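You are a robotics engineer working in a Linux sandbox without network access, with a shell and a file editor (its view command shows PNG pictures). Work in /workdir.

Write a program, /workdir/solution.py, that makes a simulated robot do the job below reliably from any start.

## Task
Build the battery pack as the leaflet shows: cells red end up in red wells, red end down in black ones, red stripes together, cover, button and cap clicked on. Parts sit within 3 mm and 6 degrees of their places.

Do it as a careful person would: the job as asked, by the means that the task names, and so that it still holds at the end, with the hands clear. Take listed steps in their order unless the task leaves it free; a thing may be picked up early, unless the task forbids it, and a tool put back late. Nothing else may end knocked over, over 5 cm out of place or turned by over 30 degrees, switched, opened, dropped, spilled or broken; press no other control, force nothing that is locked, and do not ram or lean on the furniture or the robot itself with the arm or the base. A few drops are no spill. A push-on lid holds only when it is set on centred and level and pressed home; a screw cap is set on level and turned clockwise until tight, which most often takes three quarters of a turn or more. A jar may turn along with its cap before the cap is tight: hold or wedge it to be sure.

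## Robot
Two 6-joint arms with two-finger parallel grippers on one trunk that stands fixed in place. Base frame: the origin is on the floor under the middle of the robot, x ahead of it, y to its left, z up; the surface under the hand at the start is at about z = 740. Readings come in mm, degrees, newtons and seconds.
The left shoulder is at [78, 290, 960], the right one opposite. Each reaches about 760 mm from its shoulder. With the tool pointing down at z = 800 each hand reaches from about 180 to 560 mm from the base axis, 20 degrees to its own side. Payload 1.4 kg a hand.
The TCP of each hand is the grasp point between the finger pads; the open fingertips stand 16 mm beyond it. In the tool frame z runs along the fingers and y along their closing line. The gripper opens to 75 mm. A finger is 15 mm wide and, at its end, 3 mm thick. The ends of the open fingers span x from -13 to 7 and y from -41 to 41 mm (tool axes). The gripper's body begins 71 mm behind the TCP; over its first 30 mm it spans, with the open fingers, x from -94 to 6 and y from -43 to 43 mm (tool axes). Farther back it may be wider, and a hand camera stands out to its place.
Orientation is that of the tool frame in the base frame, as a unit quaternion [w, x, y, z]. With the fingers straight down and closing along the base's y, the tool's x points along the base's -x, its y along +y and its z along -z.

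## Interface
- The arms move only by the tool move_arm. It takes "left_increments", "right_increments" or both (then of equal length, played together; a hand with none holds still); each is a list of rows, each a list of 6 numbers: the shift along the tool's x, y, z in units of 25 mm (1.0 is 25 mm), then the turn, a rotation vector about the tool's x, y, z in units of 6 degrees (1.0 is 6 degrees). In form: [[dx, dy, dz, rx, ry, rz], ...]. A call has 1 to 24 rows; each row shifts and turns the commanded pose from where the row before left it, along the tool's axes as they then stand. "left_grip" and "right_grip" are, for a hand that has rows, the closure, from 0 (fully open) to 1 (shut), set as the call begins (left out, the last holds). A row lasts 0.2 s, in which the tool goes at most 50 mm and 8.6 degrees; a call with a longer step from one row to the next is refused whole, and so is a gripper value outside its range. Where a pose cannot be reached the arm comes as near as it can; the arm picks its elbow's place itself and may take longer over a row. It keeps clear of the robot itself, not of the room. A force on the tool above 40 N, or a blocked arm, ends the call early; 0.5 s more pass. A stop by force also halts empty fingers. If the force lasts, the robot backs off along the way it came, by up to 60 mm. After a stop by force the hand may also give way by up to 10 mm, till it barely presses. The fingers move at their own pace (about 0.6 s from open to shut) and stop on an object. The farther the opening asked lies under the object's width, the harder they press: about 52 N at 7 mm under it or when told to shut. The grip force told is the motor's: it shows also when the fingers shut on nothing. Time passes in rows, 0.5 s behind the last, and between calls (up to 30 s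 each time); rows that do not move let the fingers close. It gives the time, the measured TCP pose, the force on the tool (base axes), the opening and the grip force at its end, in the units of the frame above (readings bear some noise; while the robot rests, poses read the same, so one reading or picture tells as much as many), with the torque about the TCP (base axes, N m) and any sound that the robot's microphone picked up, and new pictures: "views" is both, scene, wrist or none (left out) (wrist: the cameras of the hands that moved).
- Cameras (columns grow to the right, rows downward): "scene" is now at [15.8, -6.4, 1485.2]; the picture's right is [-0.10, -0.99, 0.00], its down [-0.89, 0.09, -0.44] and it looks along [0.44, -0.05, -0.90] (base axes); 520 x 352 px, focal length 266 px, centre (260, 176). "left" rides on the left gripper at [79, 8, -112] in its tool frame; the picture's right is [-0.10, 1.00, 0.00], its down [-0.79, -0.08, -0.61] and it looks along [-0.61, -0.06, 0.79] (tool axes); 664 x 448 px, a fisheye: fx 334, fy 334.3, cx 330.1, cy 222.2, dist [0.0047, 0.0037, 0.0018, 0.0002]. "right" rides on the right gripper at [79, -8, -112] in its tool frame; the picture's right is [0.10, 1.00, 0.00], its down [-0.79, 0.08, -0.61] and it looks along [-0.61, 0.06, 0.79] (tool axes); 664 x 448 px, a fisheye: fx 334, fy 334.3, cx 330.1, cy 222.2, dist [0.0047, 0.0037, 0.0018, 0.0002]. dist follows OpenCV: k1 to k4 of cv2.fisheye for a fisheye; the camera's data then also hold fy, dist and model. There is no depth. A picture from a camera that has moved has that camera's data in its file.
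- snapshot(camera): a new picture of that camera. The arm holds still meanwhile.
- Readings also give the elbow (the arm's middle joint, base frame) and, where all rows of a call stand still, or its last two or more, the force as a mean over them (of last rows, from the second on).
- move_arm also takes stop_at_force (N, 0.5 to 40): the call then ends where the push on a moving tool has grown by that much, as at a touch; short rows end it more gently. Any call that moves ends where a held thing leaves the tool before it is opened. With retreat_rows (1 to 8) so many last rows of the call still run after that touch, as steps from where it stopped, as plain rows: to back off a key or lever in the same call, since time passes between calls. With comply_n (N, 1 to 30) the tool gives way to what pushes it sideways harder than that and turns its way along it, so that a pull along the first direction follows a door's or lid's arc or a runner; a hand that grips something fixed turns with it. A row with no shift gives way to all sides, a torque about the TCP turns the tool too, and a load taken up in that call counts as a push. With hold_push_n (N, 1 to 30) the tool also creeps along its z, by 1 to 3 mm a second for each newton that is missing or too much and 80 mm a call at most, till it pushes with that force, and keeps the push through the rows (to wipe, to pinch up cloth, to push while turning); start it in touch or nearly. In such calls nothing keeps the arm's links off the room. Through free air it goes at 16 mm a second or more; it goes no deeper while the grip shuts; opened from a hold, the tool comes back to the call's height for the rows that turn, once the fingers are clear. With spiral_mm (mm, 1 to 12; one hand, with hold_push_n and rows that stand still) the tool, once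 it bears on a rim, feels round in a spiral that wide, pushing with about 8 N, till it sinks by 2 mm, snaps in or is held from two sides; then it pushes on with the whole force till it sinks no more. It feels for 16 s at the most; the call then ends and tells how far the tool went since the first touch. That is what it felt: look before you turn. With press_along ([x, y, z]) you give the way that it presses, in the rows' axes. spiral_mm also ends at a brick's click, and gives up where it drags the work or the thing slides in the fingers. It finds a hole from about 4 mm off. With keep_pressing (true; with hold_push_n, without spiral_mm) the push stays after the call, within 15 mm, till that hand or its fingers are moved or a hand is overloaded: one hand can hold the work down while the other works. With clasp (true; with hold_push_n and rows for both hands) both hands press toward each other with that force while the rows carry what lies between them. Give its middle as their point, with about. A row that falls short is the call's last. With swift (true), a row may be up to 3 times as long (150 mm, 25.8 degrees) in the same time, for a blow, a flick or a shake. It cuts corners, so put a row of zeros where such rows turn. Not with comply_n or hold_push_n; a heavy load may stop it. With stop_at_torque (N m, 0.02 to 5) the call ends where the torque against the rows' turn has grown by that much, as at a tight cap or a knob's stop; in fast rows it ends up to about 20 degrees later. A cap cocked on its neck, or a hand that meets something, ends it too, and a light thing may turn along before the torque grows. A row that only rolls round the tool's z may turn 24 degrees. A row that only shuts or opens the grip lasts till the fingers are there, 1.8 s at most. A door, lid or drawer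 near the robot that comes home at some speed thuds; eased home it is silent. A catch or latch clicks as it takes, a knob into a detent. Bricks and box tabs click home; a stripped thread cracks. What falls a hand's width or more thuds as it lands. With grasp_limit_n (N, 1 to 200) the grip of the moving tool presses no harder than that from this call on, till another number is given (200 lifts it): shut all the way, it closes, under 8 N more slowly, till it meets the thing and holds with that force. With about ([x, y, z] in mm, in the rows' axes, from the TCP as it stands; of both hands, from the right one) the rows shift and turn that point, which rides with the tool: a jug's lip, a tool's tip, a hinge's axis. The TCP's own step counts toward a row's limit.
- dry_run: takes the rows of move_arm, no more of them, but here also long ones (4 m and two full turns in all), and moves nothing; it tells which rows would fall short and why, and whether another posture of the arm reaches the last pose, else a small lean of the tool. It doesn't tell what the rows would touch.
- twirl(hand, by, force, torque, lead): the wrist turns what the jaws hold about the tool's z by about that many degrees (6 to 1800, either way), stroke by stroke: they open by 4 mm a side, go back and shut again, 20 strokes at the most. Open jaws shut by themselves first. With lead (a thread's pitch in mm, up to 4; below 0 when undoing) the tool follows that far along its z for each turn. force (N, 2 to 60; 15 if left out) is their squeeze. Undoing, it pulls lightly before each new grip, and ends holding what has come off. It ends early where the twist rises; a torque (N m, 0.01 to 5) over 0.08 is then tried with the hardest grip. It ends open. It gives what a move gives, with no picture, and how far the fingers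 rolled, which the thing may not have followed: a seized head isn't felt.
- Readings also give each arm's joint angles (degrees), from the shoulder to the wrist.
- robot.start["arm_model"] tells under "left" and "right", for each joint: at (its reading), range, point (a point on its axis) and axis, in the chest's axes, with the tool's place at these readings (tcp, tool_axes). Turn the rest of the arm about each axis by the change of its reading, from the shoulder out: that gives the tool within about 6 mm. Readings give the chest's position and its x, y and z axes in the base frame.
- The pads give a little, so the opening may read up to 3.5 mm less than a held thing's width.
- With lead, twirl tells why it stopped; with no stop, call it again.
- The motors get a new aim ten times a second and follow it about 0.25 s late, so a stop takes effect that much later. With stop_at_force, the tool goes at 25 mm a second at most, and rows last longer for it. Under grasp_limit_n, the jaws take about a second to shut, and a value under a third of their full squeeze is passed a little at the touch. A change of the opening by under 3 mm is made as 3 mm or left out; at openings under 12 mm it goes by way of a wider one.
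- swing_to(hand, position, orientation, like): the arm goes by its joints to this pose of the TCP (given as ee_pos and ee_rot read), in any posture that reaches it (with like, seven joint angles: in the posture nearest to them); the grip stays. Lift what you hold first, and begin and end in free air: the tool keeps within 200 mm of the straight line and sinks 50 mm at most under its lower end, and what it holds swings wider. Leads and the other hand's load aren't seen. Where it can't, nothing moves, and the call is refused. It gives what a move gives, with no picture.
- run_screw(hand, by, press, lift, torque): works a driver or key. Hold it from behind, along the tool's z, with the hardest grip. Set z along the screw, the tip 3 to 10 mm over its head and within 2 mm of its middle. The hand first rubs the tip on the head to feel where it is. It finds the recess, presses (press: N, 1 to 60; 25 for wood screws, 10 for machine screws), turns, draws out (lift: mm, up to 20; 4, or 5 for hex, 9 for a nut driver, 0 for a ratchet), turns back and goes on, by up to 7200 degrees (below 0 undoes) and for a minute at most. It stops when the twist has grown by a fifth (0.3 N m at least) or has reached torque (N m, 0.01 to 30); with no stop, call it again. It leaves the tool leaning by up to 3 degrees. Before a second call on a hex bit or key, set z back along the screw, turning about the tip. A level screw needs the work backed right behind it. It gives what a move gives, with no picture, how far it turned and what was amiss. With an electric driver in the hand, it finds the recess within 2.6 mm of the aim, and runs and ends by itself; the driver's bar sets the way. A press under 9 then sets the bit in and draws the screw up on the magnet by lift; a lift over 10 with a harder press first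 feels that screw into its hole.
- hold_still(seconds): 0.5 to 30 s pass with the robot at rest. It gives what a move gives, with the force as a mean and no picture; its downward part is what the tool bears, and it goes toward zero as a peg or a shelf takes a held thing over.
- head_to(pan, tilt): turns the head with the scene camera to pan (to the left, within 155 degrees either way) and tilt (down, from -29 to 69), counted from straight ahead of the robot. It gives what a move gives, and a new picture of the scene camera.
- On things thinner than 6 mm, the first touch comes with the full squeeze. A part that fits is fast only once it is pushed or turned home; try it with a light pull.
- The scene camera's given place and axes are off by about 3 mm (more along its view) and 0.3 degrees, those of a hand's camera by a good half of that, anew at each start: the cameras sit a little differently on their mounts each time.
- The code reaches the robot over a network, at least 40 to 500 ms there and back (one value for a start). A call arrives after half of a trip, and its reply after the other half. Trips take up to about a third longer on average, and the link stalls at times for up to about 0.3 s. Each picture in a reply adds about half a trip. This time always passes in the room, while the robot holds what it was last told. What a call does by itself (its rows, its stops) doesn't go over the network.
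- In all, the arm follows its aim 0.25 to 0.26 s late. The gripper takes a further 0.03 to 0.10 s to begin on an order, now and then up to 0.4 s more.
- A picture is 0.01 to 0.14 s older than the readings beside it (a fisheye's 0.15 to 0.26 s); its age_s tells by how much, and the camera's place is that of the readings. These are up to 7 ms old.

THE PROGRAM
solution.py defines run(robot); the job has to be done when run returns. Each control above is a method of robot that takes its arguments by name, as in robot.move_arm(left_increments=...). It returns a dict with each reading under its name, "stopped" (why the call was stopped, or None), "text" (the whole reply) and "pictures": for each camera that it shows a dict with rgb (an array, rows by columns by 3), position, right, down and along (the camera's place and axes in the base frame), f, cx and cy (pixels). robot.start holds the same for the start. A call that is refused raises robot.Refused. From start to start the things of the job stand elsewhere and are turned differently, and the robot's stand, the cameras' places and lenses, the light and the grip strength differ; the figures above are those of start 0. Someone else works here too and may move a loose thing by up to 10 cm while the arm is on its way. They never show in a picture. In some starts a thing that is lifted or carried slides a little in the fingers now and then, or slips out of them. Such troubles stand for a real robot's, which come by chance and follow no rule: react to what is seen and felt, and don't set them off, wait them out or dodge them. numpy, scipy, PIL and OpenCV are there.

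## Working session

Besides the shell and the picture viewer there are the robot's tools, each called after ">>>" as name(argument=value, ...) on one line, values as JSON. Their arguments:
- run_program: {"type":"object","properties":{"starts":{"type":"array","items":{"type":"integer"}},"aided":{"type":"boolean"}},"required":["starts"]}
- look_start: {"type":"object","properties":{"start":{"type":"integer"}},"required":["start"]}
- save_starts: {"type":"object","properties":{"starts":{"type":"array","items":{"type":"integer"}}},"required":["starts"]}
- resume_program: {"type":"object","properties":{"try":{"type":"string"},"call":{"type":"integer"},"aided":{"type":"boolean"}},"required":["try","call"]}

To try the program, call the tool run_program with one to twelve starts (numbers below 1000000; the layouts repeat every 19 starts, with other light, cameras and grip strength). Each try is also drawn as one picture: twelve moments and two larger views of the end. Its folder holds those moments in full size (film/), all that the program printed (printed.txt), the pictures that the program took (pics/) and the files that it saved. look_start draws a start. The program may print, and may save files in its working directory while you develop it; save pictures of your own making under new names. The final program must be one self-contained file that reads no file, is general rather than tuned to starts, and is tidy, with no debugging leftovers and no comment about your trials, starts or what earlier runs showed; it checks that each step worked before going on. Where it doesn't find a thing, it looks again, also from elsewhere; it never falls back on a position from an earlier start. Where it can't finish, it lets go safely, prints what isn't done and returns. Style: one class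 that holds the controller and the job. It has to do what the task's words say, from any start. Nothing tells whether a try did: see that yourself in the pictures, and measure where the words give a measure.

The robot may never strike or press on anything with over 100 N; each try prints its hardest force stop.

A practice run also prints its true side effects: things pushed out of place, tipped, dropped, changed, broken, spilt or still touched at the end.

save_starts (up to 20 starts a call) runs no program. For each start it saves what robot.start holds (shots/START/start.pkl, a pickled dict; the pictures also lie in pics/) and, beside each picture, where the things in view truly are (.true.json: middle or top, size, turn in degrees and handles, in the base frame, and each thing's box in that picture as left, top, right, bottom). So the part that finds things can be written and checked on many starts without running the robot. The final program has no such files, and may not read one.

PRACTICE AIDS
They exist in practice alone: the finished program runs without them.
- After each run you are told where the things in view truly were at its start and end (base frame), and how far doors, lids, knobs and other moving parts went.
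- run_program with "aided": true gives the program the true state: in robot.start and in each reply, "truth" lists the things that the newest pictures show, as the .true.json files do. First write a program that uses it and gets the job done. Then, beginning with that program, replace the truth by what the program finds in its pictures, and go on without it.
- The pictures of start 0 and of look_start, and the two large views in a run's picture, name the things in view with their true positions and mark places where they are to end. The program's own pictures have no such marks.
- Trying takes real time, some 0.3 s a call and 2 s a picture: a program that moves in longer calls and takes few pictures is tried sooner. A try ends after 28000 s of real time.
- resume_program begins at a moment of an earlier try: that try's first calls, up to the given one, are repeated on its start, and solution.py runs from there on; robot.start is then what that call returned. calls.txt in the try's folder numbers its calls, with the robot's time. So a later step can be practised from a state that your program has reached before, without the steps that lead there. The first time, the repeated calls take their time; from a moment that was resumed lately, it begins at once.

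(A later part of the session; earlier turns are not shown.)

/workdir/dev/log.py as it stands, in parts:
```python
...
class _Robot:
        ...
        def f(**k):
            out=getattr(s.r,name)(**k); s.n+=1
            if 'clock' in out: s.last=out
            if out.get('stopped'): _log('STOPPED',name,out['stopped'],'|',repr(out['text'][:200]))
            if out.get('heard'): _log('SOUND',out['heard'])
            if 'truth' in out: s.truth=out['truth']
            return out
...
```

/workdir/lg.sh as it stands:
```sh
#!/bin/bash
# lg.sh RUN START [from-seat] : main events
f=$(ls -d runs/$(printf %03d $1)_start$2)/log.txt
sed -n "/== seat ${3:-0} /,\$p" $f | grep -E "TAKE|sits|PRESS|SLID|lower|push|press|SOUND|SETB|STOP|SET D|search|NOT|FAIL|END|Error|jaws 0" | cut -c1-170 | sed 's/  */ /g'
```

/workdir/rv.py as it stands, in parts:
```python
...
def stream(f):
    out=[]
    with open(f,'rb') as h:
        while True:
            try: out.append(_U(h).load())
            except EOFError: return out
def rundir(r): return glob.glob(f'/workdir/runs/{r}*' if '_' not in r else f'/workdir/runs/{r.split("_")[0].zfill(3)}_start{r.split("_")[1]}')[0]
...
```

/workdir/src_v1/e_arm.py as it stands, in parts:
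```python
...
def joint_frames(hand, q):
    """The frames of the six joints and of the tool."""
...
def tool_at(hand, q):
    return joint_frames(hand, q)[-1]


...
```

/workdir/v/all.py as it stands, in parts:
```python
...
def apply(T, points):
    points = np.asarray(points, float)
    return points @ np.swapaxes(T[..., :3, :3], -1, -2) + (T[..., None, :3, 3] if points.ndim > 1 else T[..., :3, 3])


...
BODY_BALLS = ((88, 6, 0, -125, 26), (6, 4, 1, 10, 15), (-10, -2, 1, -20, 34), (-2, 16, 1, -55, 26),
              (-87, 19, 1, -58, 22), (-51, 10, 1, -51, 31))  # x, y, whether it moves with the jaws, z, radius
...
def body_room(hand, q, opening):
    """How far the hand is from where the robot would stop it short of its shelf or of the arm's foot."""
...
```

```bash
cd /workdir; ./lg.sh 16 1 0 | head -50; tail -3 runs/016_start1/log.txt
```

```text
19 55s TAKE cradle left grasp 42 w 49.7 skew 0 seats True cost 14.2 [-334.5 -193.3 -6.3]
21 92s refit CRADLE 0.02/678/0.50 [-0.4 -0. -0. -0. -0. 0.1] NOT SHOWN
21 92s SETBACK the cradle is not where it was
23 98s search: missing ['cradle'] cpu 18
32 143s TRAVEL FAILED left
41 153s TRAVEL FAILED left
47 167s TRAVEL FAILED left
53 190s TRAVEL FAILED left
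59 215s TRAVEL FAILED left
65 236s TRAVEL FAILED left
71 259s TRAVEL FAILED left
77 285s TRAVEL FAILED left
83 294s TRAVEL FAILED left
84 298s search: missing [] cpu 2
84 298s TAKE cradle left grasp 42 w 49.7 skew 0 seats True cost 19.2 [-334.3 -193.8 -5.6]
85 303s refit CRADLE 0.02/682/0.84 [-0.1 -0.1 -0. -0.2 -0. 1.9] NOT SHOWN
85 303s SETBACK the cradle is not where it was
87 310s search: missing ['cradle'] cpu 21
93 356s TRAVEL FAILED left
99 364s TRAVEL FAILED left
105 388s TRAVEL FAILED left
111 411s TRAVEL FAILED left
117 436s TRAVEL FAILED left
123 458s TRAVEL FAILED left
129 481s TRAVEL FAILED left
135 506s TRAVEL FAILED left
141 516s TRAVEL FAILED left
142 520s search: missing [] cpu 2
142 520s TAKE cradle left grasp 42 w 49.7 skew 0 seats True cost 24.8 [-334.2 -193.8 -5.9]
143 526s refit CRADLE 0.02/673/0.49 [-0.2 0. -0. -0. -0. 0.1] NOT SHOWN
143 526s SETBACK the cradle is not where it was
145 532s search: missing ['cradle'] cpu 23
154 582s TRAVEL FAILED left
163 593s TRAVEL FAILED left
172 619s TRAVEL FAILED left
181 644s TRAVEL FAILED left
190 671s TRAVEL FAILED left
199 696s TRAVEL FAILED left
208 722s TRAVEL FAILED left
217 749s TRAVEL FAILED left
226 775s TRAVEL FAILED left
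227 778s search: missing [] cpu 3
227 778s TAKE cradle left grasp 42 w 49.7 skew 0 seats True cost 31.2 [-334.3 -193.6 -5.3]
228 785s refit CRADLE 0.02/683/0.49 [-0.7 0. -0.1 -0.1 -0. 1.5] NOT SHOWN
228 785s SETBACK the cradle is not where it was
230 791s search: missing ['cradle'] cpu 20
239 838s TRAVEL FAILED left
248 848s TRAVEL FAILED left
257 874s TRAVEL FAILED left
266 899s TRAVEL FAILED left
916 2838s SETBACK the cradle could not be put in its place
922 2845s   TRAVEL FAILED left
922 2845s END with 0 parts, cpu 436
```

```bash
cd /workdir; sed -n 1,75p runs/016_start1/log.txt | cut -c1-200; sed -n 15,35p runs/016_start1/calls.txt | cut -c1-260
```

```text
5 11s   look l 0.79/892 jump [ -1.3 -10.3   2.3] 
6 14s   look l 0.78/603 jump [-0.  -0.4  0.7] 
7 17s   look l 0.78/972 jump [-0.8  0.1 -1.4] 
8 20s   look l 0.81/717 jump [ 0.8  0.6 -0.7] 
9 23s   look l 0.79/417 jump [-1.3  0.6  0.7] 
10 26s   look l 0.81/659 jump [ 0.1 -0.1 -0.7] 
11 29s   look l 0.83/723 jump [-1.1 -1.   0.3] 
13 37s   look r 0.79/976 jump [-2.9  5.9  5.2] 
14 40s   look r 0.79/387 jump [ 0.5  0.9 -0.2] 
15 43s   look r 0.81/730 jump [1.3 0.  1.4] 
16 46s   look r 0.85/501 jump [-0.2 -2.1 -0. ] 
17 49s   look r 0.77/389 jump [ 0.3 -0.3  0.6] 
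18 52s   look r 0.76/706 jump [ 0.7 -0.1 -0.9] 
19 55s   look r 0.80/933 jump [-1.2  0.3  0.6] 
19 55s search: missing [] cpu 38
19 55s == seat 0 cradle
19 55s TAKE cradle left grasp 42 w 49.7 skew 0 seats True cost 14.2 [-334.5 -193.3   -6.3]
21 92s   look l 0.77/573 jump [-1.3 -0.6  0.9] 
21 92s   refit CRADLE 0.02/678/0.50 [-0.4 -0.  -0.  -0.  -0.   0.1] NOT SHOWN
21 92s SETBACK the cradle is not where it was
22 95s   look l 0.81/841 jump [-0.2  0.4 -0. ] 
23 98s   look l 0.75/833 jump [-0.  -0.1  0.4] 
23 98s search: missing ['cradle'] cpu 18
32 143s   TRAVEL FAILED left
41 153s   TRAVEL FAILED left
47 167s   TRAVEL FAILED left
53 190s   TRAVEL FAILED left
59 215s   TRAVEL FAILED left
65 236s   TRAVEL FAILED left
71 259s   TRAVEL FAILED left
77 285s   TRAVEL FAILED left
83 294s   TRAVEL FAILED left
84 298s   look l 0.90/786 jump [-1.   0.1 -0.2] 
84 298s search: missing [] cpu 2
84 298s TAKE cradle left grasp 42 w 49.7 skew 0 seats True cost 19.2 [-334.3 -193.8   -5.6]
85 303s   look l 0.77/566 jump [ 0.2 -0.8  0.4] 
85 303s   refit CRADLE 0.02/682/0.84 [-0.1 -0.1 -0.  -0.2 -0.   1.9] NOT SHOWN
85 303s SETBACK the cradle is not where it was
86 307s   look l 0.84/820 jump [-0.2  0.8  0.1] 
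87 310s   look l 0.75/815 jump [-0.3 -0.4  0.1] 
87 310s search: missing ['cradle'] cpu 21
93 356s   TRAVEL FAILED left
99 364s   TRAVEL FAILED left
105 388s   TRAVEL FAILED left
111 411s   TRAVEL FAILED left
117 436s   TRAVEL FAILED left
123 458s   TRAVEL FAILED left
129 481s   TRAVEL FAILED left
135 506s   TRAVEL FAILED left
141 516s   TRAVEL FAILED left
142 520s   look l 0.89/782 jump [-0.5  0.1 -0.1] 
142 520s search: missing [] cpu 2
142 520s TAKE cradle left grasp 42 w 49.7 skew 0 seats True cost 24.8 [-334.2 -193.8   -5.9]
143 526s   look l 0.78/571 jump [ 0.3 -0.5  0.2] 
143 526s   refit CRADLE 0.02/673/0.49 [-0.2  0.  -0.  -0.  -0.   0.1] NOT SHOWN
143 526s SETBACK the cradle is not where it was
144 529s   look l 0.83/827 jump [-0.3  0.5  0.2] 
145 532s   look l 0.74/826 jump [-0.1 -0.  -0.1] 
145 532s search: missing ['cradle'] cpu 23
154 582s   TRAVEL FAILED left
163 593s   TRAVEL FAILED left
172 619s   TRAVEL FAILED left
181 644s   TRAVEL FAILED left
190 671s   TRAVEL FAILED left
199 696s   TRAVEL FAILED left
208 722s   TRAVEL FAILED left
217 749s   TRAVEL FAILED left
226 775s   TRAVEL FAILED left
227 778s   look l 0.88/791 jump [-0.5 -0.1 -0. ] 
227 778s search: missing [] cpu 3
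227 778s TAKE cradle left grasp 42 w 49.7 skew 0 seats True cost 31.2 [-334.3 -193.6   -5.3]
228 785s   look l 0.77/568 jump [ 0.3 -0.4 -0. ] 
228 785s   refit CRADLE 0.02/683/0.49 [-0.7  0.  -0.1 -0.1 -0.   1.5] NOT SHOWN
228 785s SETBACK the cradle is not where it was
229 788s   look l 0.81/834 jump [0.1 0.6 0.3] 
15 43.1 s move_arm
16 46.2 s move_arm
17 49.2 s move_arm
18 52.1 s move_arm
19 55.1 s move_arm
20 89.0 s move_arm
21 91.6 s move_arm
22 94.7 s move_arm
23 98.0 s move_arm
24 122.0 s move_arm
25 125.6 s move_arm
26 126.7 s swing_to
27 132.6 s move_arm
28 133.7 s move_arm
29 134.8 s swing_to
30 140.8 s move_arm
31 141.7 s move_arm
32 142.8 s swing_to
33 144.2 s move_arm
34 145.3 s move_arm
35 146.3 s swing_to
```

```bash
cd /workdir; SC=1.3 W=664 H=448 Z=60 C=2 python3 rv.py 16_1 21 21r 22 23
```

```text
(no output)
```

View /workdir/v/a.png

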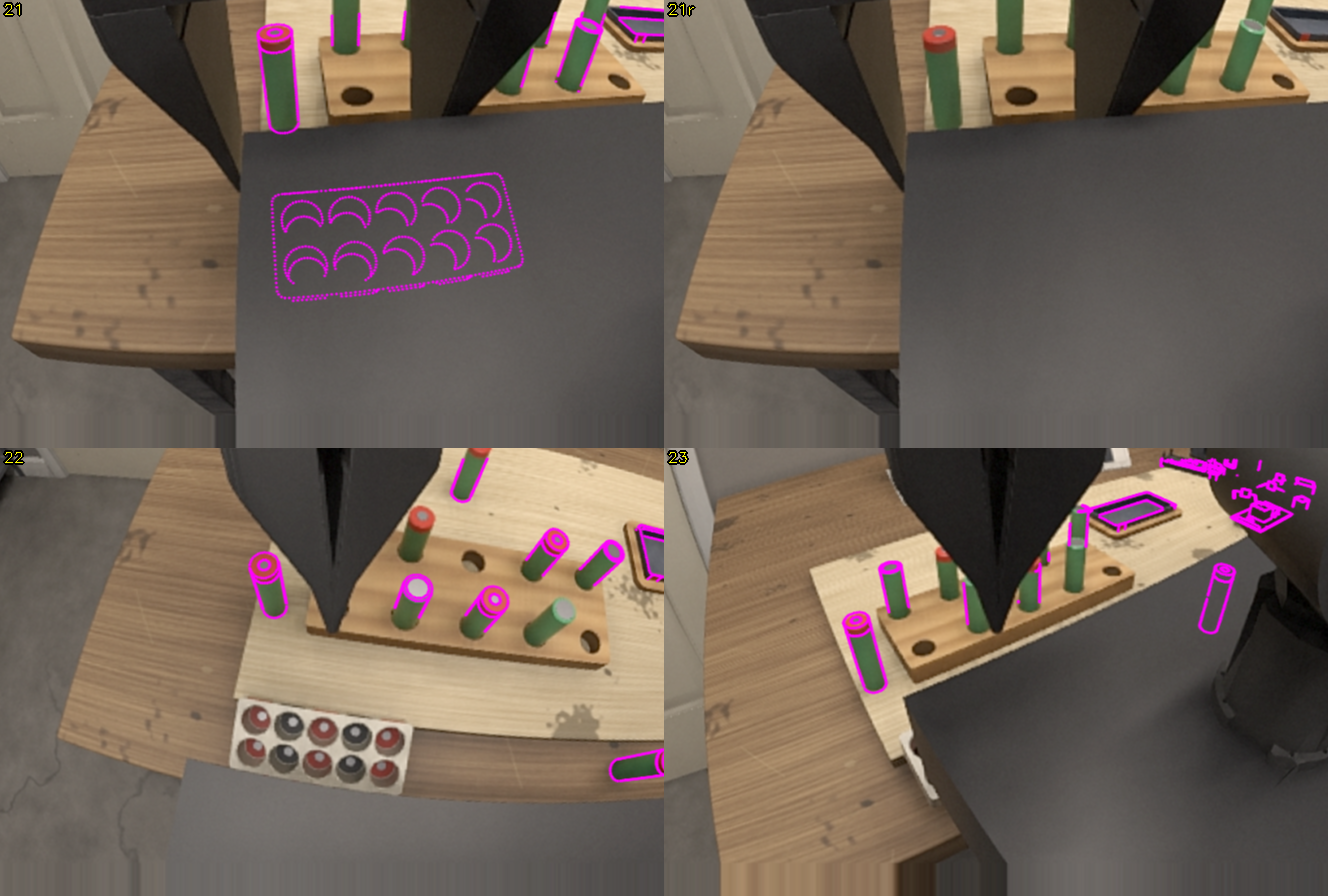

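```bash
cd /workdir; cat src/g_paths.py; cat > t.py <<'E'
from rv import *
d=rundir('16_1')
for p in stream(d+'/plays.pkl'):
    if 21<=p['n']<=48 or 82<=p['n']<=86: print(p['n'],p['hand'],len(p['rows']),'q0',p['q0'],'goal',p['rows'][-1],'q1',p['q1'])
E
python3 t.py
```

```text
# ---------------------------------------------------------------- room to move

def finger_cloud():
    """Balls (x, y, z, radius) that cover the finger at +y when the jaws are shut."""
    sections, balls = np.array(FINGER_SECTIONS), []
    for z in (16, 12, 8, 3, -3, -11, -20, -30, -40, -50, -62):
        front, back, thick = (np.interp(-z, -sections[:, 0], sections[:, k]) for k in (1, 2, 3))
        back = min(back, 2 - 0.98 * (16 - z))
        gap = 4 + (16 - z) / 10
        balls += [(x, y, z, (16 - z) / 30) for x in np.linspace(back, front, int((front - back) / gap) + 2)
                  for y in np.linspace(0, thick, int(thick / 12) + 2)]
    return np.array(balls)


FINGER_CLOUD = finger_cloud()
PALM_CLOUD = np.array([(x, y, z, 12) for x in np.linspace(-85, -2, 7) for y in np.linspace(-45, 45, 7) for z in (-73, -92)]
                      + [(x, 0, -140, 18) for x in range(0, 81, 16)]
                      + [(86, y, -121, 32) for y in (-8, 8)]
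                      + [(-44, 0, -125, 42), (-44, 0, -170, 48), (-44, 0, -230, 70)], float)


BODY_BALLS = ((88, 6, 0, -125, 26), (6, 4, 1, 10, 15), (-10, -2, 1, -20, 34), (-2, 16, 1, -55, 26),
              (-87, 19, 1, -58, 22), (-51, 10, 1, -51, 31))  # x, y, whether it moves with the jaws, z, radius


def hand_cloud(opening):
    one = FINGER_CLOUD + (0, opening / 2, 0, 0)
    return np.vstack([one, one * (1, -1, 1, 1), PALM_CLOUD])


OUTLINE = ConvexHull(hand_cloud(40)[:, :3] + np.outer(hand_cloud(40)[:, 3], (0, 0, 1))).vertices


def part_cloud(shape, T):
    """Points on a part's edges, for a part that lies at T in the tool frame."""
    points = shape.points[~shape.hollow]
    points = points[np.unique(np.round(points / 7), axis=0, return_index=True)[1]]
    return np.c_[apply(T, points), np.zeros(len(points))]


def distance_to(points, things, most):
    """How far points are from the nearest of the things, up to a limit; hollows count as filled."""
    gap, low, high = np.full(len(points), float(most)), points.min(0), points.max(0)
    for t in things:
        middle = apply(t.pose, t.model.middle)
        if length(middle - middle.clip(low, high)) > t.model.radius + most:
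            continue
        local = apply(inv(t.pose), points)
        near = np.flatnonzero(((local > t.model.low - most) & (local < t.model.high + most)).all(1))
        for solid in t.model.solids if len(near) else ():
            if not solid.painted:
                gap[near] = np.minimum(gap[near], (local[near] @ solid.normals.T - solid.offsets).max(1))
    return gap


def clearance(tools, cloud, things, most=40):
    """The room that is left round a cloud of balls, for each of the tool poses."""
    points, gap = apply(tools, cloud[:, :3]), np.empty(np.shape(tools)[:-2] + (len(cloud),))
    for group in (cloud[:, 3] <= 12, cloud[:, 3] > 12):
        if group.any():
            some = points[..., group, :]
            gap[..., group] = distance_to(some.reshape(-1, 3), things, most + cloud[group, 3].max()).reshape(some.shape[:-1])
    return np.minimum((gap - cloud[:, 3]).min(-1), most)


def body_room(hand, q, opening):
    """How far the hand is from where the robot would stop it short of its shelf or of the arm's foot."""
    tool, room = tool_at(hand, q), np.inf
    for x, y, with_jaws, z, radius in BODY_BALLS:
        for side in (-1, 1):
            ball = tool[..., :3, 3] + tool[..., :3, :3] @ (x, 0, z) + side * np.asarray(y + with_jaws * opening / 2)[..., None] * tool[..., :3, 1]
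            shelf = length(np.maximum(abs(ball) - (150, 421, 853), 0))
            foot = length(ball[..., :2] - (59, 300 * SIDE[hand])) - 50
            room = np.minimum(room, np.minimum(shelf, foot) - radius)
    return room


def travelled(tools):
    """The way covered along tool poses; a turn counts as the way of the hand's far corners."""
    twist = twist_between(tools[:-1], tools[1:])
    return np.r_[0, np.cumsum(np.maximum(length(twist[:, :3]), 5.0 * length(twist[:, 3:])) + 1e-6)]


def resampled(values, at, places):
    return np.stack([np.interp(places, at, column) for column in values.T], -1)


def raised(hand, calibration, q, height):
    """Joint angles along a lift by this height, drawn in toward the shoulder where the reach ends."""
    T, way = true_tool(hand, calibration, q), [q]
    inward = unit((np.multiply(SHOULDER, (1, SIDE[hand], 1)) - T[:3, 3]) * (1, 1, 0))
    for up in np.linspace(0, height, int(np.ceil(height / 15)) + 1)[1:]:
        options = readings_for(hand, calibration, pose(up * UP + np.outer(np.arange(0, 160, 4), inward)) @ T)
        fine = np.flatnonzero(range_left(options) > min(2, range_left(q)) - 0.01)
        way += [options[fine[0]]] if len(fine) else []
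    return way


def find_path(hand, calibration, start, goal, cloud, opening, things, lowest, margin=20):
    """Joint angles from start to goal, up, over and down again, as low as leaves room; with the room left."""
    def room_at(q):
        return np.minimum(clearance(true_tool(hand, calibration, q), cloud, things), body_room(hand, q, opening) + margin - 8)

    ends = true_tool(hand, calibration, np.array([start, goal]))
    lows, at_ends = apply(ends, cloud[:, :3])[..., 2].min(1), room_at(np.array([start, goal]))
    lowest = np.clip(lowest, lows.min(), lows.min() + length(ends[1, :2, 3] - ends[0, :2, 3]) / 2)
    best = None
    for level in lowest + np.r_[0, 20:260:25]:
        first, last = (raised(hand, calibration, q, max(0, level - low)) for q, low in zip((start, goal), lows))
        corners = np.array(first[:-1] + list(np.linspace(first[-1], last[-1], 12)) + last[-2::-1])
        way = travelled(true_tool(hand, calibration, corners))
        places = np.linspace(0, way[-1], int(way[-1] / 9) + 3)
        path = resampled(corners, way, places)
        room = room_at(path)
        wanted = np.minimum(margin, np.minimum(at_ends[0] - 1.5 + 0.2 * np.maximum(places - 70, 0),
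                                               at_ends[1] - 1.5 + 0.2 * np.maximum(way[-1] - places - 70, 0)))
        found = Record(joints=path, way=places, room=room, lack=(wanted - room).max())
        best = found if best is None or found.lack < best.lack - 1 else best
        if found.lack <= 0:
            break
    return best


def paced(path, fastest=40.0):
    """One set of joint angles for each row: slow at the ends and where room is scarce."""
    step = np.clip(1.2 * path.room, 9, fastest)
    step[[0, -1]] = 7
    step = np.sqrt((step ** 2 + 22 * abs(path.way[:, None] - path.way)).min(1))
    rows = np.r_[0, np.cumsum(np.diff(path.way) * 2 / (step[1:] + step[:-1]))]
    return resampled(path.joints, rows, np.linspace(0, rows[-1], int(np.ceil(rows[-1])) + 1)[1:])


def viewpoints(hand, mount, point, distance):
    """Tool poses from which the hand's camera sees a point clear of the fingers, with their awkwardness."""
    yaw, lean = (a.ravel() for a in np.meshgrid(np.arange(-100, 101, 20), np.arange(-20, 51, 10)))
    outward = heading(point - np.multiply(SHOULDER, (1, SIDE[hand], 1)))
    seen_at = mount[:3, 3] + distance * np.array([-np.sin(np.radians(16)), 0, np.cos(np.radians(16))])
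    tools = pose(point) @ turn("z", outward / 2 + yaw) @ turn("y", -lean) @ POINTING_DOWN @ pose(-seen_at)
    return tools, (yaw / 40) ** 2 + ((lean + 5) / 20) ** 2


21 left 7 q0 [-25.2 -22.  122.   78.   90.  -24.9] goal [-36.7 -11.3 150.   37.1  82.4 -38.8] q1 [-36.7 -11.6 149.7  37.5  82.7 -38.6]
22 left 7 q0 [-36.7 -11.6 149.7  37.5  82.7 -38.6] goal [-21.5   3.9 116.9  73.3  90.1  -8.9] q1 [-21.6   4.  117.   72.9  90.   -9.2]
23 left 9 q0 [-21.6   4.  117.   72.9  90.   -9.2] goal [-54.9 -34.3 142.4  71.3  68.9 -82.1] q1 [-54.7 -33.8 142.   71.   69.2 -81.7]
25 left 41 q0 [-54.7 -33.8 142.   71.   69.2 -81.7] goal [ -1.  -32.2 141.9  68.6 107.9  70.6] q1 [-34.3 -32.7 141.8  70.2  83.9 -23.7]
28 left 29 q0 [-34.3 -32.7 141.8  70.2  83.9 -23.6] goal [ -1.  -32.2 142.2  68.6 107.9  70.6] q1 [-34.4 -32.7 141.8  70.2  83.9 -23.5]
31 left 29 q0 [-34.3 -32.7 141.8  70.2  83.9 -23.5] goal [ -1.  -32.2 142.2  68.6 107.9  70.6] q1 [-34.3 -32.7 141.8  70.2  83.9 -23.5]
34 left 29 q0 [-34.3 -32.7 141.8  70.2  83.9 -23.5] goal [ 23.8 -28.8 144.9  74.  118.2  97.7] q1 [-34.3 -32.7 141.8  70.2  83.9 -23.5]
37 left 29 q0 [-34.3 -32.7 141.8  70.2  83.9 -23.5] goal [ 23.8 -28.8 144.9  74.  118.2  97.7] q1 [-34.3 -32.7 141.8  70.2  83.9 -23.5]
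40 left 29 q0 [-34.3 -32.7 141.8  70.2  83.9 -23.5] goal [ 23.8 -28.8 144.9  74.  118.2  97.7] q1 [-34.3 -32.7 141.8  70.2  83.9 -23.5]
43 left 31 q0 [-34.4 -32.7 141.8  70.2  83.9 -23.5] goal [-21.6 -25.5 136.4  66.6  96.9  50.4] q1 [-34.2 -32.7 141.8  70.1  84.  -22.9]
45 left 30 q0 [-34.2 -32.7 141.8  70.1  84.  -22.9] goal [-21.6 -25.5 136.4  66.6  96.9  50.4] q1 [-34.2 -32.7 141.8  70.1  84.  -22.9]
47 left 30 q0 [-34.2 -32.7 141.8  70.1  84.  -22.9] goal [-21.6 -25.5 136.4  66.6  96.9  50.4] q1 [-34.2 -32.7 141.8  70.1  84.  -22.9]
83 left 30 q0 [-34.2 -32.6 141.7  70.1  84.  -22.9] goal [-35.6 -13.5 129.2  67.8  88.9  37.2] q1 [-34.2 -32.6 141.7  70.1  84.  -22.9]
84 left 10 q0 [-34.2 -32.6 141.7  70.1  84.  -22.9] goal [-20.3  19.5 104.2  80.6  90.8  -7.5] q1 [-20.5  19.  104.6  80.3  90.5  -7.7]
85 left 8 q0 [-20.5  19.  104.6  80.3  90.5  -7.7] goal [-35.6 -11.  149.7  37.   83.1 -37.8] q1 [-35.1 -11.3 149.5  37.4  83.6 -37.2]
86 left 7 q0 [-35.1 -11.3 149.5  37.4  83.6 -37.2] goal [-21.6   3.7 117.   73.3  90.   -9. ] q1 [-21.6   3.3 117.4  73.   89.7  -9.3]
```

```bash
cd /workdir; cat src/e_arm.py; cat > t.py <<'E'
from rv import *
for q in ([-34.3,-32.7,141.8,70.2,83.9,-23.5],[-54.7,-33.8,142.,71.,69.2,-81.7],[-1,-32.2,141.9,68.6,107.9,70.6]):
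    q=np.array(q); F=joint_frames('left',q); print([f[:3,3].round() for f in F]); T=tool_at('left',q); print('cam',apply(T,(88,0,-125)),body_room('left',q,0))
    for x,y,w,z,r in BODY_BALLS: print(apply(T,(x,y,z)),apply(T,(x,-y,z)),r)
E
python3 t.py; cat body3.py | head -50
```

```text
# ---------------------------------------------------------------- the arms

HANDS = ("left", "right")
SIDE = {"left": 1, "right": -1}
JOINT_RANGE = np.array([[-148, 173], [-88, 118], [24, 175], [-88, 88], [2, 178], [-118, 118]], float)
STIFFNESS = np.array([80.0, 80, 80, 10, 10, 10])  # N m for each radian by which a joint trails its command
FRICTION = np.array([0.17, 0.42, 0.3, 0.3, 0.18, 0.22])  # degrees by which a moving joint trails
LINK_LOADS = ((1.3, (0, 0, 132)), (1.0, (-30, 0, 122)), (0.45, (0, 0, 37)), (0.35, (0, 0, 25)), (0.7, (9, 0, 76)))
SHOULDER, UPPER_ARM, FOREARM, WRIST, TOOL_OFFSET = (60, 300, 960), 264, (-60, 0, 245), 74, (44, 0, 166)
POINTING_DOWN = turn("y", 180)

# What a calibration holds: a twist of the shoulder, joint offsets, the sag of joints 2 to 5 for each N m,
# and a twist of the tool; with the values and the sigmas that are assumed before anything is measured.
UNCALIBRATED = np.r_[0, 0, -4, 0, -1, 0, np.zeros(6), 0.1, 0.1, 0.5, 0.5, np.zeros(6)]
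CALIBRATION_SIGMA = np.r_[10, 5, 5, 0.5, 0.8, 0.1, [1.6] * 6, 0.08, 0.08, 0.4, 0.4, [0.6] * 3, [0.15] * 3]


def joint_frames(hand, q):
    """The frames of the six joints and of the tool."""
    s, q = SIDE[hand], np.moveaxis(np.asarray(q, float), -1, 0)
    links = (pose(np.multiply(SHOULDER, (1, s, 1))) @ turn("z", -s * q[0]), shift(20) @ turn("y", q[1]),
             shift(z=UPPER_ARM) @ turn("y", q[2]), pose(FOREARM) @ turn("y", q[3]),
             shift(z=WRIST) @ turn("x", -s * (q[4] - 90)), turn("z", -s * q[5]), pose(TOOL_OFFSET))
    frames = [links[0]]
    for link in links[1:]:
        frames.append(frames[-1] @ link)
    return frames


def tool_at(hand, q):
    return joint_frames(hand, q)[-1]


def joints_for(hand, T):
    """The joint angles that put the tool at T; beyond the reach the elbow's angle falls out of its range."""
    s, R = SIDE[hand], T[..., :3, :3]
    w = T[..., :3, 3] - R @ TOOL_OFFSET - np.multiply(SHOULDER, (1, s, 1))
    swivel = heading(w)
    M = turn("z", -swivel)[..., :3, :3] @ R
    pitch = np.arctan2(M[..., 0, 2], M[..., 2, 2]) % (2 * np.pi)
    r, z = length(w[..., :2]) - 20 - WRIST * np.sin(pitch), w[..., 2] - WRIST * np.cos(pitch)
    fore = np.hypot(FOREARM[0], FOREARM[2])
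    bend = np.arccos(np.clip((r * r + z * z - UPPER_ARM ** 2 - fore ** 2) / (2 * UPPER_ARM * fore), -1, 1))
    lift = np.arctan2(r, z) - np.arctan2(fore * np.sin(bend), UPPER_ARM + fore * np.cos(bend))
    elbow = bend + np.arctan2(-FOREARM[0], FOREARM[2])
    return np.degrees(np.stack([np.radians(-s * swivel), lift, elbow, pitch - lift - elbow,
                                np.pi / 2 + s * np.arcsin(np.clip(M[..., 1, 2], -1, 1)),
                                -s * np.arctan2(M[..., 1, 0], M[..., 1, 1])], -1))


def range_left(q):
    return np.minimum(q - JOINT_RANGE[:, 0], JOINT_RANGE[:, 1] - q).min(-1)


def torques(hand, frames, point, force, joints=6):
    """What a force at a point asks of the first so many joints."""
    axes = zip((2, 1, 1, 1, 0, 2), (-SIDE[hand], 1, 1, 1, -SIDE[hand], -SIDE[hand]))
    return np.stack([(j < joints) * sign * (np.cross(point - F[..., :3, 3], force) * F[..., :3, axis]).sum(-1) / 1000
                     for j, (F, (axis, sign)) in enumerate(zip(frames, axes))], -1)


def joint_error(hand, calibration, true_q):
    frames = joint_frames(hand, true_q)
    load = sum(torques(hand, frames, apply(frames[j], centre), -9.81 * mass * UP, j + 1)
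               for j, (mass, centre) in enumerate(LINK_LOADS, 1))
    return calibration[6:12] + np.r_[0, calibration[12:16], 0] * load


def shoulder_error(hand, calibration):
    shoulder = pose(np.multiply(SHOULDER, (1, SIDE[hand], 1)))
    return moved(shoulder, calibration[:6]) @ inv(shoulder)


def true_tool(hand, calibration, q):
    """Where the tool truly is when the joints read q."""
    true_q = q + joint_error(hand, calibration, q + joint_error(hand, calibration, q))
    return shoulder_error(hand, calibration) @ tool_at(hand, true_q) @ moved(np.eye(4), calibration[16:])


def readings_for(hand, calibration, T):
    """What the joints read when the tool truly is at T."""
    true_q = joints_for(hand, inv(shoulder_error(hand, calibration)) @ T @ inv(moved(np.eye(4), calibration[16:])))
    q = true_q - joint_error(hand, calibration, true_q)
    q[..., 2] = np.where(true_q[..., 2] < JOINT_RANGE[2, 0] - 8, 0, q[..., 2])
    return q


def calibrate(hand, calibration, sightings, mount):
    """Fits a calibration to the camera poses that pictures gave. Returns it and its covariance."""
    prior = np.diag(CALIBRATION_SIGMA ** -2.0)
    q, seen, weight = (np.array([getattr(s, name) for s in sightings]) for name in ("q", "camera", "weight"))
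    for _ in range(2):
        here = true_tool(hand, calibration, q) @ mount
        J, miss = camera_motion(hand, calibration, q, mount), twist_between(here, seen)
        surprise = np.einsum("ni,nij,nj->n", miss, weight, miss)
        weighted = np.swapaxes(J, 1, 2) @ weight / np.maximum(1, surprise / max(20, 3 * np.median(surprise)))[:, None, None]
        cov = np.linalg.inv(prior + (weighted @ J).sum(0))
        calibration = calibration + cov @ (np.einsum("nij,nj->i", weighted, miss) + prior @ (UNCALIBRATED - calibration))
    return calibration, cov


def camera_motion(hand, calibration, q, mount):
    """How the camera's pose changes with each number of the calibration."""
    here = true_tool(hand, calibration, q) @ mount
    return np.stack([twist_between(here, true_tool(hand, calibration + 0.01 * e, q) @ mount) / 0.01
                     for e in np.eye(len(calibration))], -1)


[array([ 60., 300., 960.]), array([ 77., 311., 960.]), array([ -41.,  231., 1182.]), array([ 166.,  372., 1159.]), array([ 167.,  373., 1085.]), array([ 167.,  373., 1085.]), array([135., 351., 917.])]
cam [  40.4  344.7 1036.9] -33.411059792303284
[  39.3  350.6 1036.3] [  41.5  338.8 1037.4] 26
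[129.5 353.2 906.7] [130.9 345.3 907.4] 15
[144.2 352.7 937.9] [143.4 356.7 937.5] 34
[130.6 371.7 970.6] [136.4 340.4 973.6] 26
[213.1 390.9 977.9] [220.1 353.7 981.4] 22
[180.  374.7 969.8] [183.7 355.2 971.7] 31
[array([ 60., 300., 960.]), array([ 72., 316., 960.]), array([ -13.,  196., 1179.]), array([ 132.,  402., 1160.]), array([ 133.,  403., 1086.]), array([ 133.,  403., 1086.]), array([145., 389., 915.])]
cam [  34.5  450.1 1000.9] 30.04155565985974
[  37.3  455.4 1000.7] [  31.7  444.8 1001.1] 26
[145.  392.9 903.5] [141.3 385.8 903.8] 15
[146.7 386.7 937.5] [148.5 390.2 937.3] 34
[137.9 412.8 966.7] [123.1 384.5 967.9] 26
[209.4 380.3 999.4] [ 191.9  346.6 1000.8] 22
[177.3 386.1 980.5] [168.  368.4 981.2] 31
[array([ 60., 300., 960.]), array([ 80., 300., 960.]), array([ -61.,  298., 1183.]), array([ 190.,  302., 1157.]), array([ 192.,  302., 1083.]), array([ 192.,  302., 1083.]), array([183., 314., 912.])]
cam [ 152.7  195.7 1004.8] 31.82844584884434
[ 147.   197.5 1005.2] [ 158.4  193.9 1004.3] 26
[177.2 312.5 901.2] [184.8 310.1 900.6] 15
[187.2 315.9 934.1] [183.4 317.1 934.4] 34
[166.8 303.3 966.3] [197.2 293.8 964. ] 26
[190.  380.1 994.9] [226.2 368.7 992.1] 22
[187.7 347.  976.8] [206.7 341.  975.3] 31
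from body import *
from scipy.optimize import least_squares
np.set_printoptions(threshold=100000)
def boxd(p,lo,hi):
    d=np.maximum(lo-p,p-hi); return length(np.maximum(d,0))+np.minimum(d.max(-1),0)
TB=tool_at('left',B); TF=tool_at('left',FREE)
# symmetric pairs of balls
S0=np.array([(90,0,-121,30),(4,40,15,18),(-8,40,15,18),(0,50,-50,20),(-25,45,-12,20),(-85,45,-75,20),(-50,60,-60,20),(-44,0,-140,55)],float)
n=len(S0)
def gaps(x,T):
    S=x[:4*n].reshape(n,4); Z0,W,cx,cr,cz=x[4*n:]; out=[]
    for s in (1,-1):
        Q=S[:,:3]*(1,s,1); Q[0,1]=S[0,1]
        P=apply(T,Q)
        a=boxd(P,np.array([-300,-W,0]),np.array([150,W,Z0]))
        b=np.maximum(length(P[...,:2]-(cx,300))-cr,P[...,2]-cz)
        out.append(np.stack([a,b],1)-S[:,3])
    return np.minimum(*out)
x0=np.r_[S0.ravel(),850,420,60,50,1050]
def res(x):
    return np.r_[gaps(x,TB).min((1,2)),1*np.minimum(gaps(x,TF[::2]).min((1,2)),0),(x-x0)/30]
r=least_squares(res,x0,loss='cauchy',f_scale=2); x=r.x
print(x[:4*n].reshape(n,4),x[4*n:]); g=gaps(x,TB); d=g.min((1,2))
print(np.percentile(d,[0,1,5,25,50,75,90,95,100]),np.percentile(gaps(x,TF).min((1,2)),[0,.1,1]))
print(np.bincount(g.reshape(len(g),-1).argmin(1),minlength=2*n).reshape(2,n))
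k=np.argsort(d); k=k[abs(d[k])>7]
print(np.c_[d,g.reshape(len(g),-1).argmin(1),TB[:,:3,3],TB[:,:3,2]*100,TB[:,:3,0]*100,apply(TB,(86,0,-121))][k].round().astype(int))
```

```bash
cd /workdir; grep -A14 "TAKE button" runs/016_start18/log.txt | head -24 | cut -c1-160; sed -n '/== seat 12/,$p' runs/016_start11/log.txt | head -40 | cut -c1-160;  SC=1.5 W=664 H=448 Z=60 C=2 python3 rv.py 16_18 263 263r; cp v/a.png v/b.png; SC=4 W=500 H=400 Z=25 C=3 python3 rv.py 16_11 208 211 212 208r 211r 212r
```

```text
261 766s TAKE button right grasp 2 w 23.9 skew 0 seats True cost 4.5 [428.  -33.7 -11.6]
263 774s   look r 0.90/114 jump [-0.5 -1.3  0.1] 
263 774s   refit BUTTON 0.93/140/0.86 [ 0.1  0.8 -0.1  0.  -0.5 -0.1] 
263 774s SETBACK the cap is not where it was
264 778s   look r 0.88/314 jump [ 0.7 -0.1 -1. ] 
265 782s   look r 0.91/227 jump [0.9 0.8 0.2] 
265 782s search: missing [] cpu 1
265 782s TAKE button right grasp 2 w 23.9 skew 0 seats True cost 4.5 [427.1 -33.5 -11.7]
266 786s   look r 0.91/121 jump [-0.6 -0.2  0.5] 
266 786s   refit BUTTON 0.93/140/0.89 [ 0.  -0.3  0.   0.2  0.2  0.6] 
266 786s SETBACK the cap is not where it was
267 790s   look r 0.87/331 jump [ 0.2 -1.  -0.6] 
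268 794s   look r 0.92/225 jump [0.3 0.9 0.3] 
268 794s search: missing [] cpu 1
268 794s TAKE button right grasp 2 w 23.9 skew 0 seats True cost 4.5 [427.3 -33.5 -11.7]
269 799s   look r 0.88/136 jump [-0.2 -0.  -0.1] 
269 799s   refit BUTTON 0.93/140/0.86 [-0.   0.1 -0.  -0.1 -0.2 -0.3] 
269 799s SETBACK the cap is not where it was
270 803s   look r 0.91/297 jump [ 0.1 -1.1 -0.4] 
271 806s   look r 0.90/237 jump [0.4 0.9 0.1] 
271 806s search: missing [] cpu 1
271 806s TAKE button right grasp 11 w 23.9 skew 0 seats True cost 4.5 [427.2 -33.5 -11.7]
272 811s   look r 0.90/125 jump [-0.5 -0.1  0.5] 
272 811s   refit BUTTON 0.93/140/0.88 [ 0.  -0.3  0.1 -0.1 -0.1 -0.4] 
198 552s == seat 12 narrow bus bar
198 552s TAKE narrow bus bar right grasp 4 w 1.2 skew 0 seats True cost 7.3 [194.2 -45.   -0.2]
199 557s   look r 0.85/442 jump [-0.2 -0.3  0.2] 
199 557s   refit NARROW_BAR 0.88/153/1.00 [ 0.1 -1.1  0.4  0.6 -1.1  0.2] 
200 559s   glide miss [ 0.8 -0.7  0.8] F [1 1 0]
200 559s   look r 0.81/314 jump [-0.  -0.3 -0.2] 
200 559s   refit NARROW_BAR 0.88/159/0.99 [-0.2 -0.3  0.2  0.  -0.3 -0. ] 
201 561s   glide miss [-1.7 -0.7 -1.1] F [-1 -1  1]
202 562s   jaws 0.0 -> 0.6, 51 N
203 564s   glide miss [1.6 1.  0.4] F [ 0  0 -1]
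203 564s   look r 0.84/350 jump [ 0.3 -1.  -0.3] held 0.88 [-2.   0.  -0.4  0.1 -0.3 -0.2]
203 564s INSERT 12
204 569s   look r 0.92/350 jump [-0.3 -1.7 -0. ] held 0.89 [-2.1 -0.  -0.2 -0.   0.2  0. ]
204 569s   refit CARRIER 0.92/302/0.96 [ 0.   0.1 -0.1 -0.  -0.   0.3] 
205 571s   glide miss [-0.2 -0.4 -1.3] F [ 1 -1 -1]
205 571s   look r 0.90/343 jump [-0.1  0.3 -0. ] held 0.90 [-2.2 -0.  -0.2  0.   1.1  0.2]
205 571s   refit CARRIER 0.89/318/0.93 [-0.   0.2 -0.1 -0.  -0.   0. ] 
206 574s   glide miss [0.1 1.6 5. ] F [1 1 5]
206 574s   look r 0.86/377 jump [-1.9  2.   1.1] held 0.91 [-2.3 -0.  -0.2 -0.1  1.7  0.3]
206 574s  lower False height 3.2 off [-3.8 -1.8]
207 580s   push 4 N moved [-0.4 -3.6 -3.2  0.1  0.9 -0.4] F [-6 -4  1]
208 581s   glide miss [-0.2  0.4  3.6] F [-2 -1  0]
208 581s   look r 0.89/382 jump [ 0.7  0.  -0.3] held 0.87 [-2.3 -0.  -0.2  0.   1.7  0.2]
208 581s  lower True height 0.5 off [-0.4  0.6]
210 584s   jaws 9.2 -> 9.1, 0 N
211 586s   glide miss [-0.3 -1.4  0.9] F [0 0 0]
211 586s   look r 0.87/400 jump [ 0.1  0.3 -0.7] 
211 586s   refit CARRIER 0.81/351/0.92 [-0.  0. -0. -0. -0.  0.] 
211 586s   refit NARROW_BAR 0.94/149/1.00 [ 0.7  1.6  0.8 -0.9 -3.7  0. ] 
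212 590s   look r 0.79/619 jump [-0.2 -1.7  0.6] 
212 590s   refit CARRIER 0.81/647/0.96 [-0.2  0.1  0.  -0.   0.   0. ] 
212 590s   refit NARROW_BAR 0.94/318/0.90 [-0.  -0.9  1.3  0.9 -2.3 -0.5] 
212 590s  sits False [ 0.9  0.6  2.1  0.1 -6.  -0.5] pack [nan nan nan nan nan nan nan nan nan nan nan nan 91.]
212 590s SETBACK the narrow bus bar does not sit in its place
212 590s SETBACK no narrow bus bar can be taken
212 590s SETBACK no narrow bus bar can be taken
212 590s SETBACK no narrow bus bar can be taken
212 590s SETBACK no narrow bus bar can be taken
212 590s SETBACK no narrow bus bar can be taken
212 590s SETBACK no narrow bus bar can be taken
```

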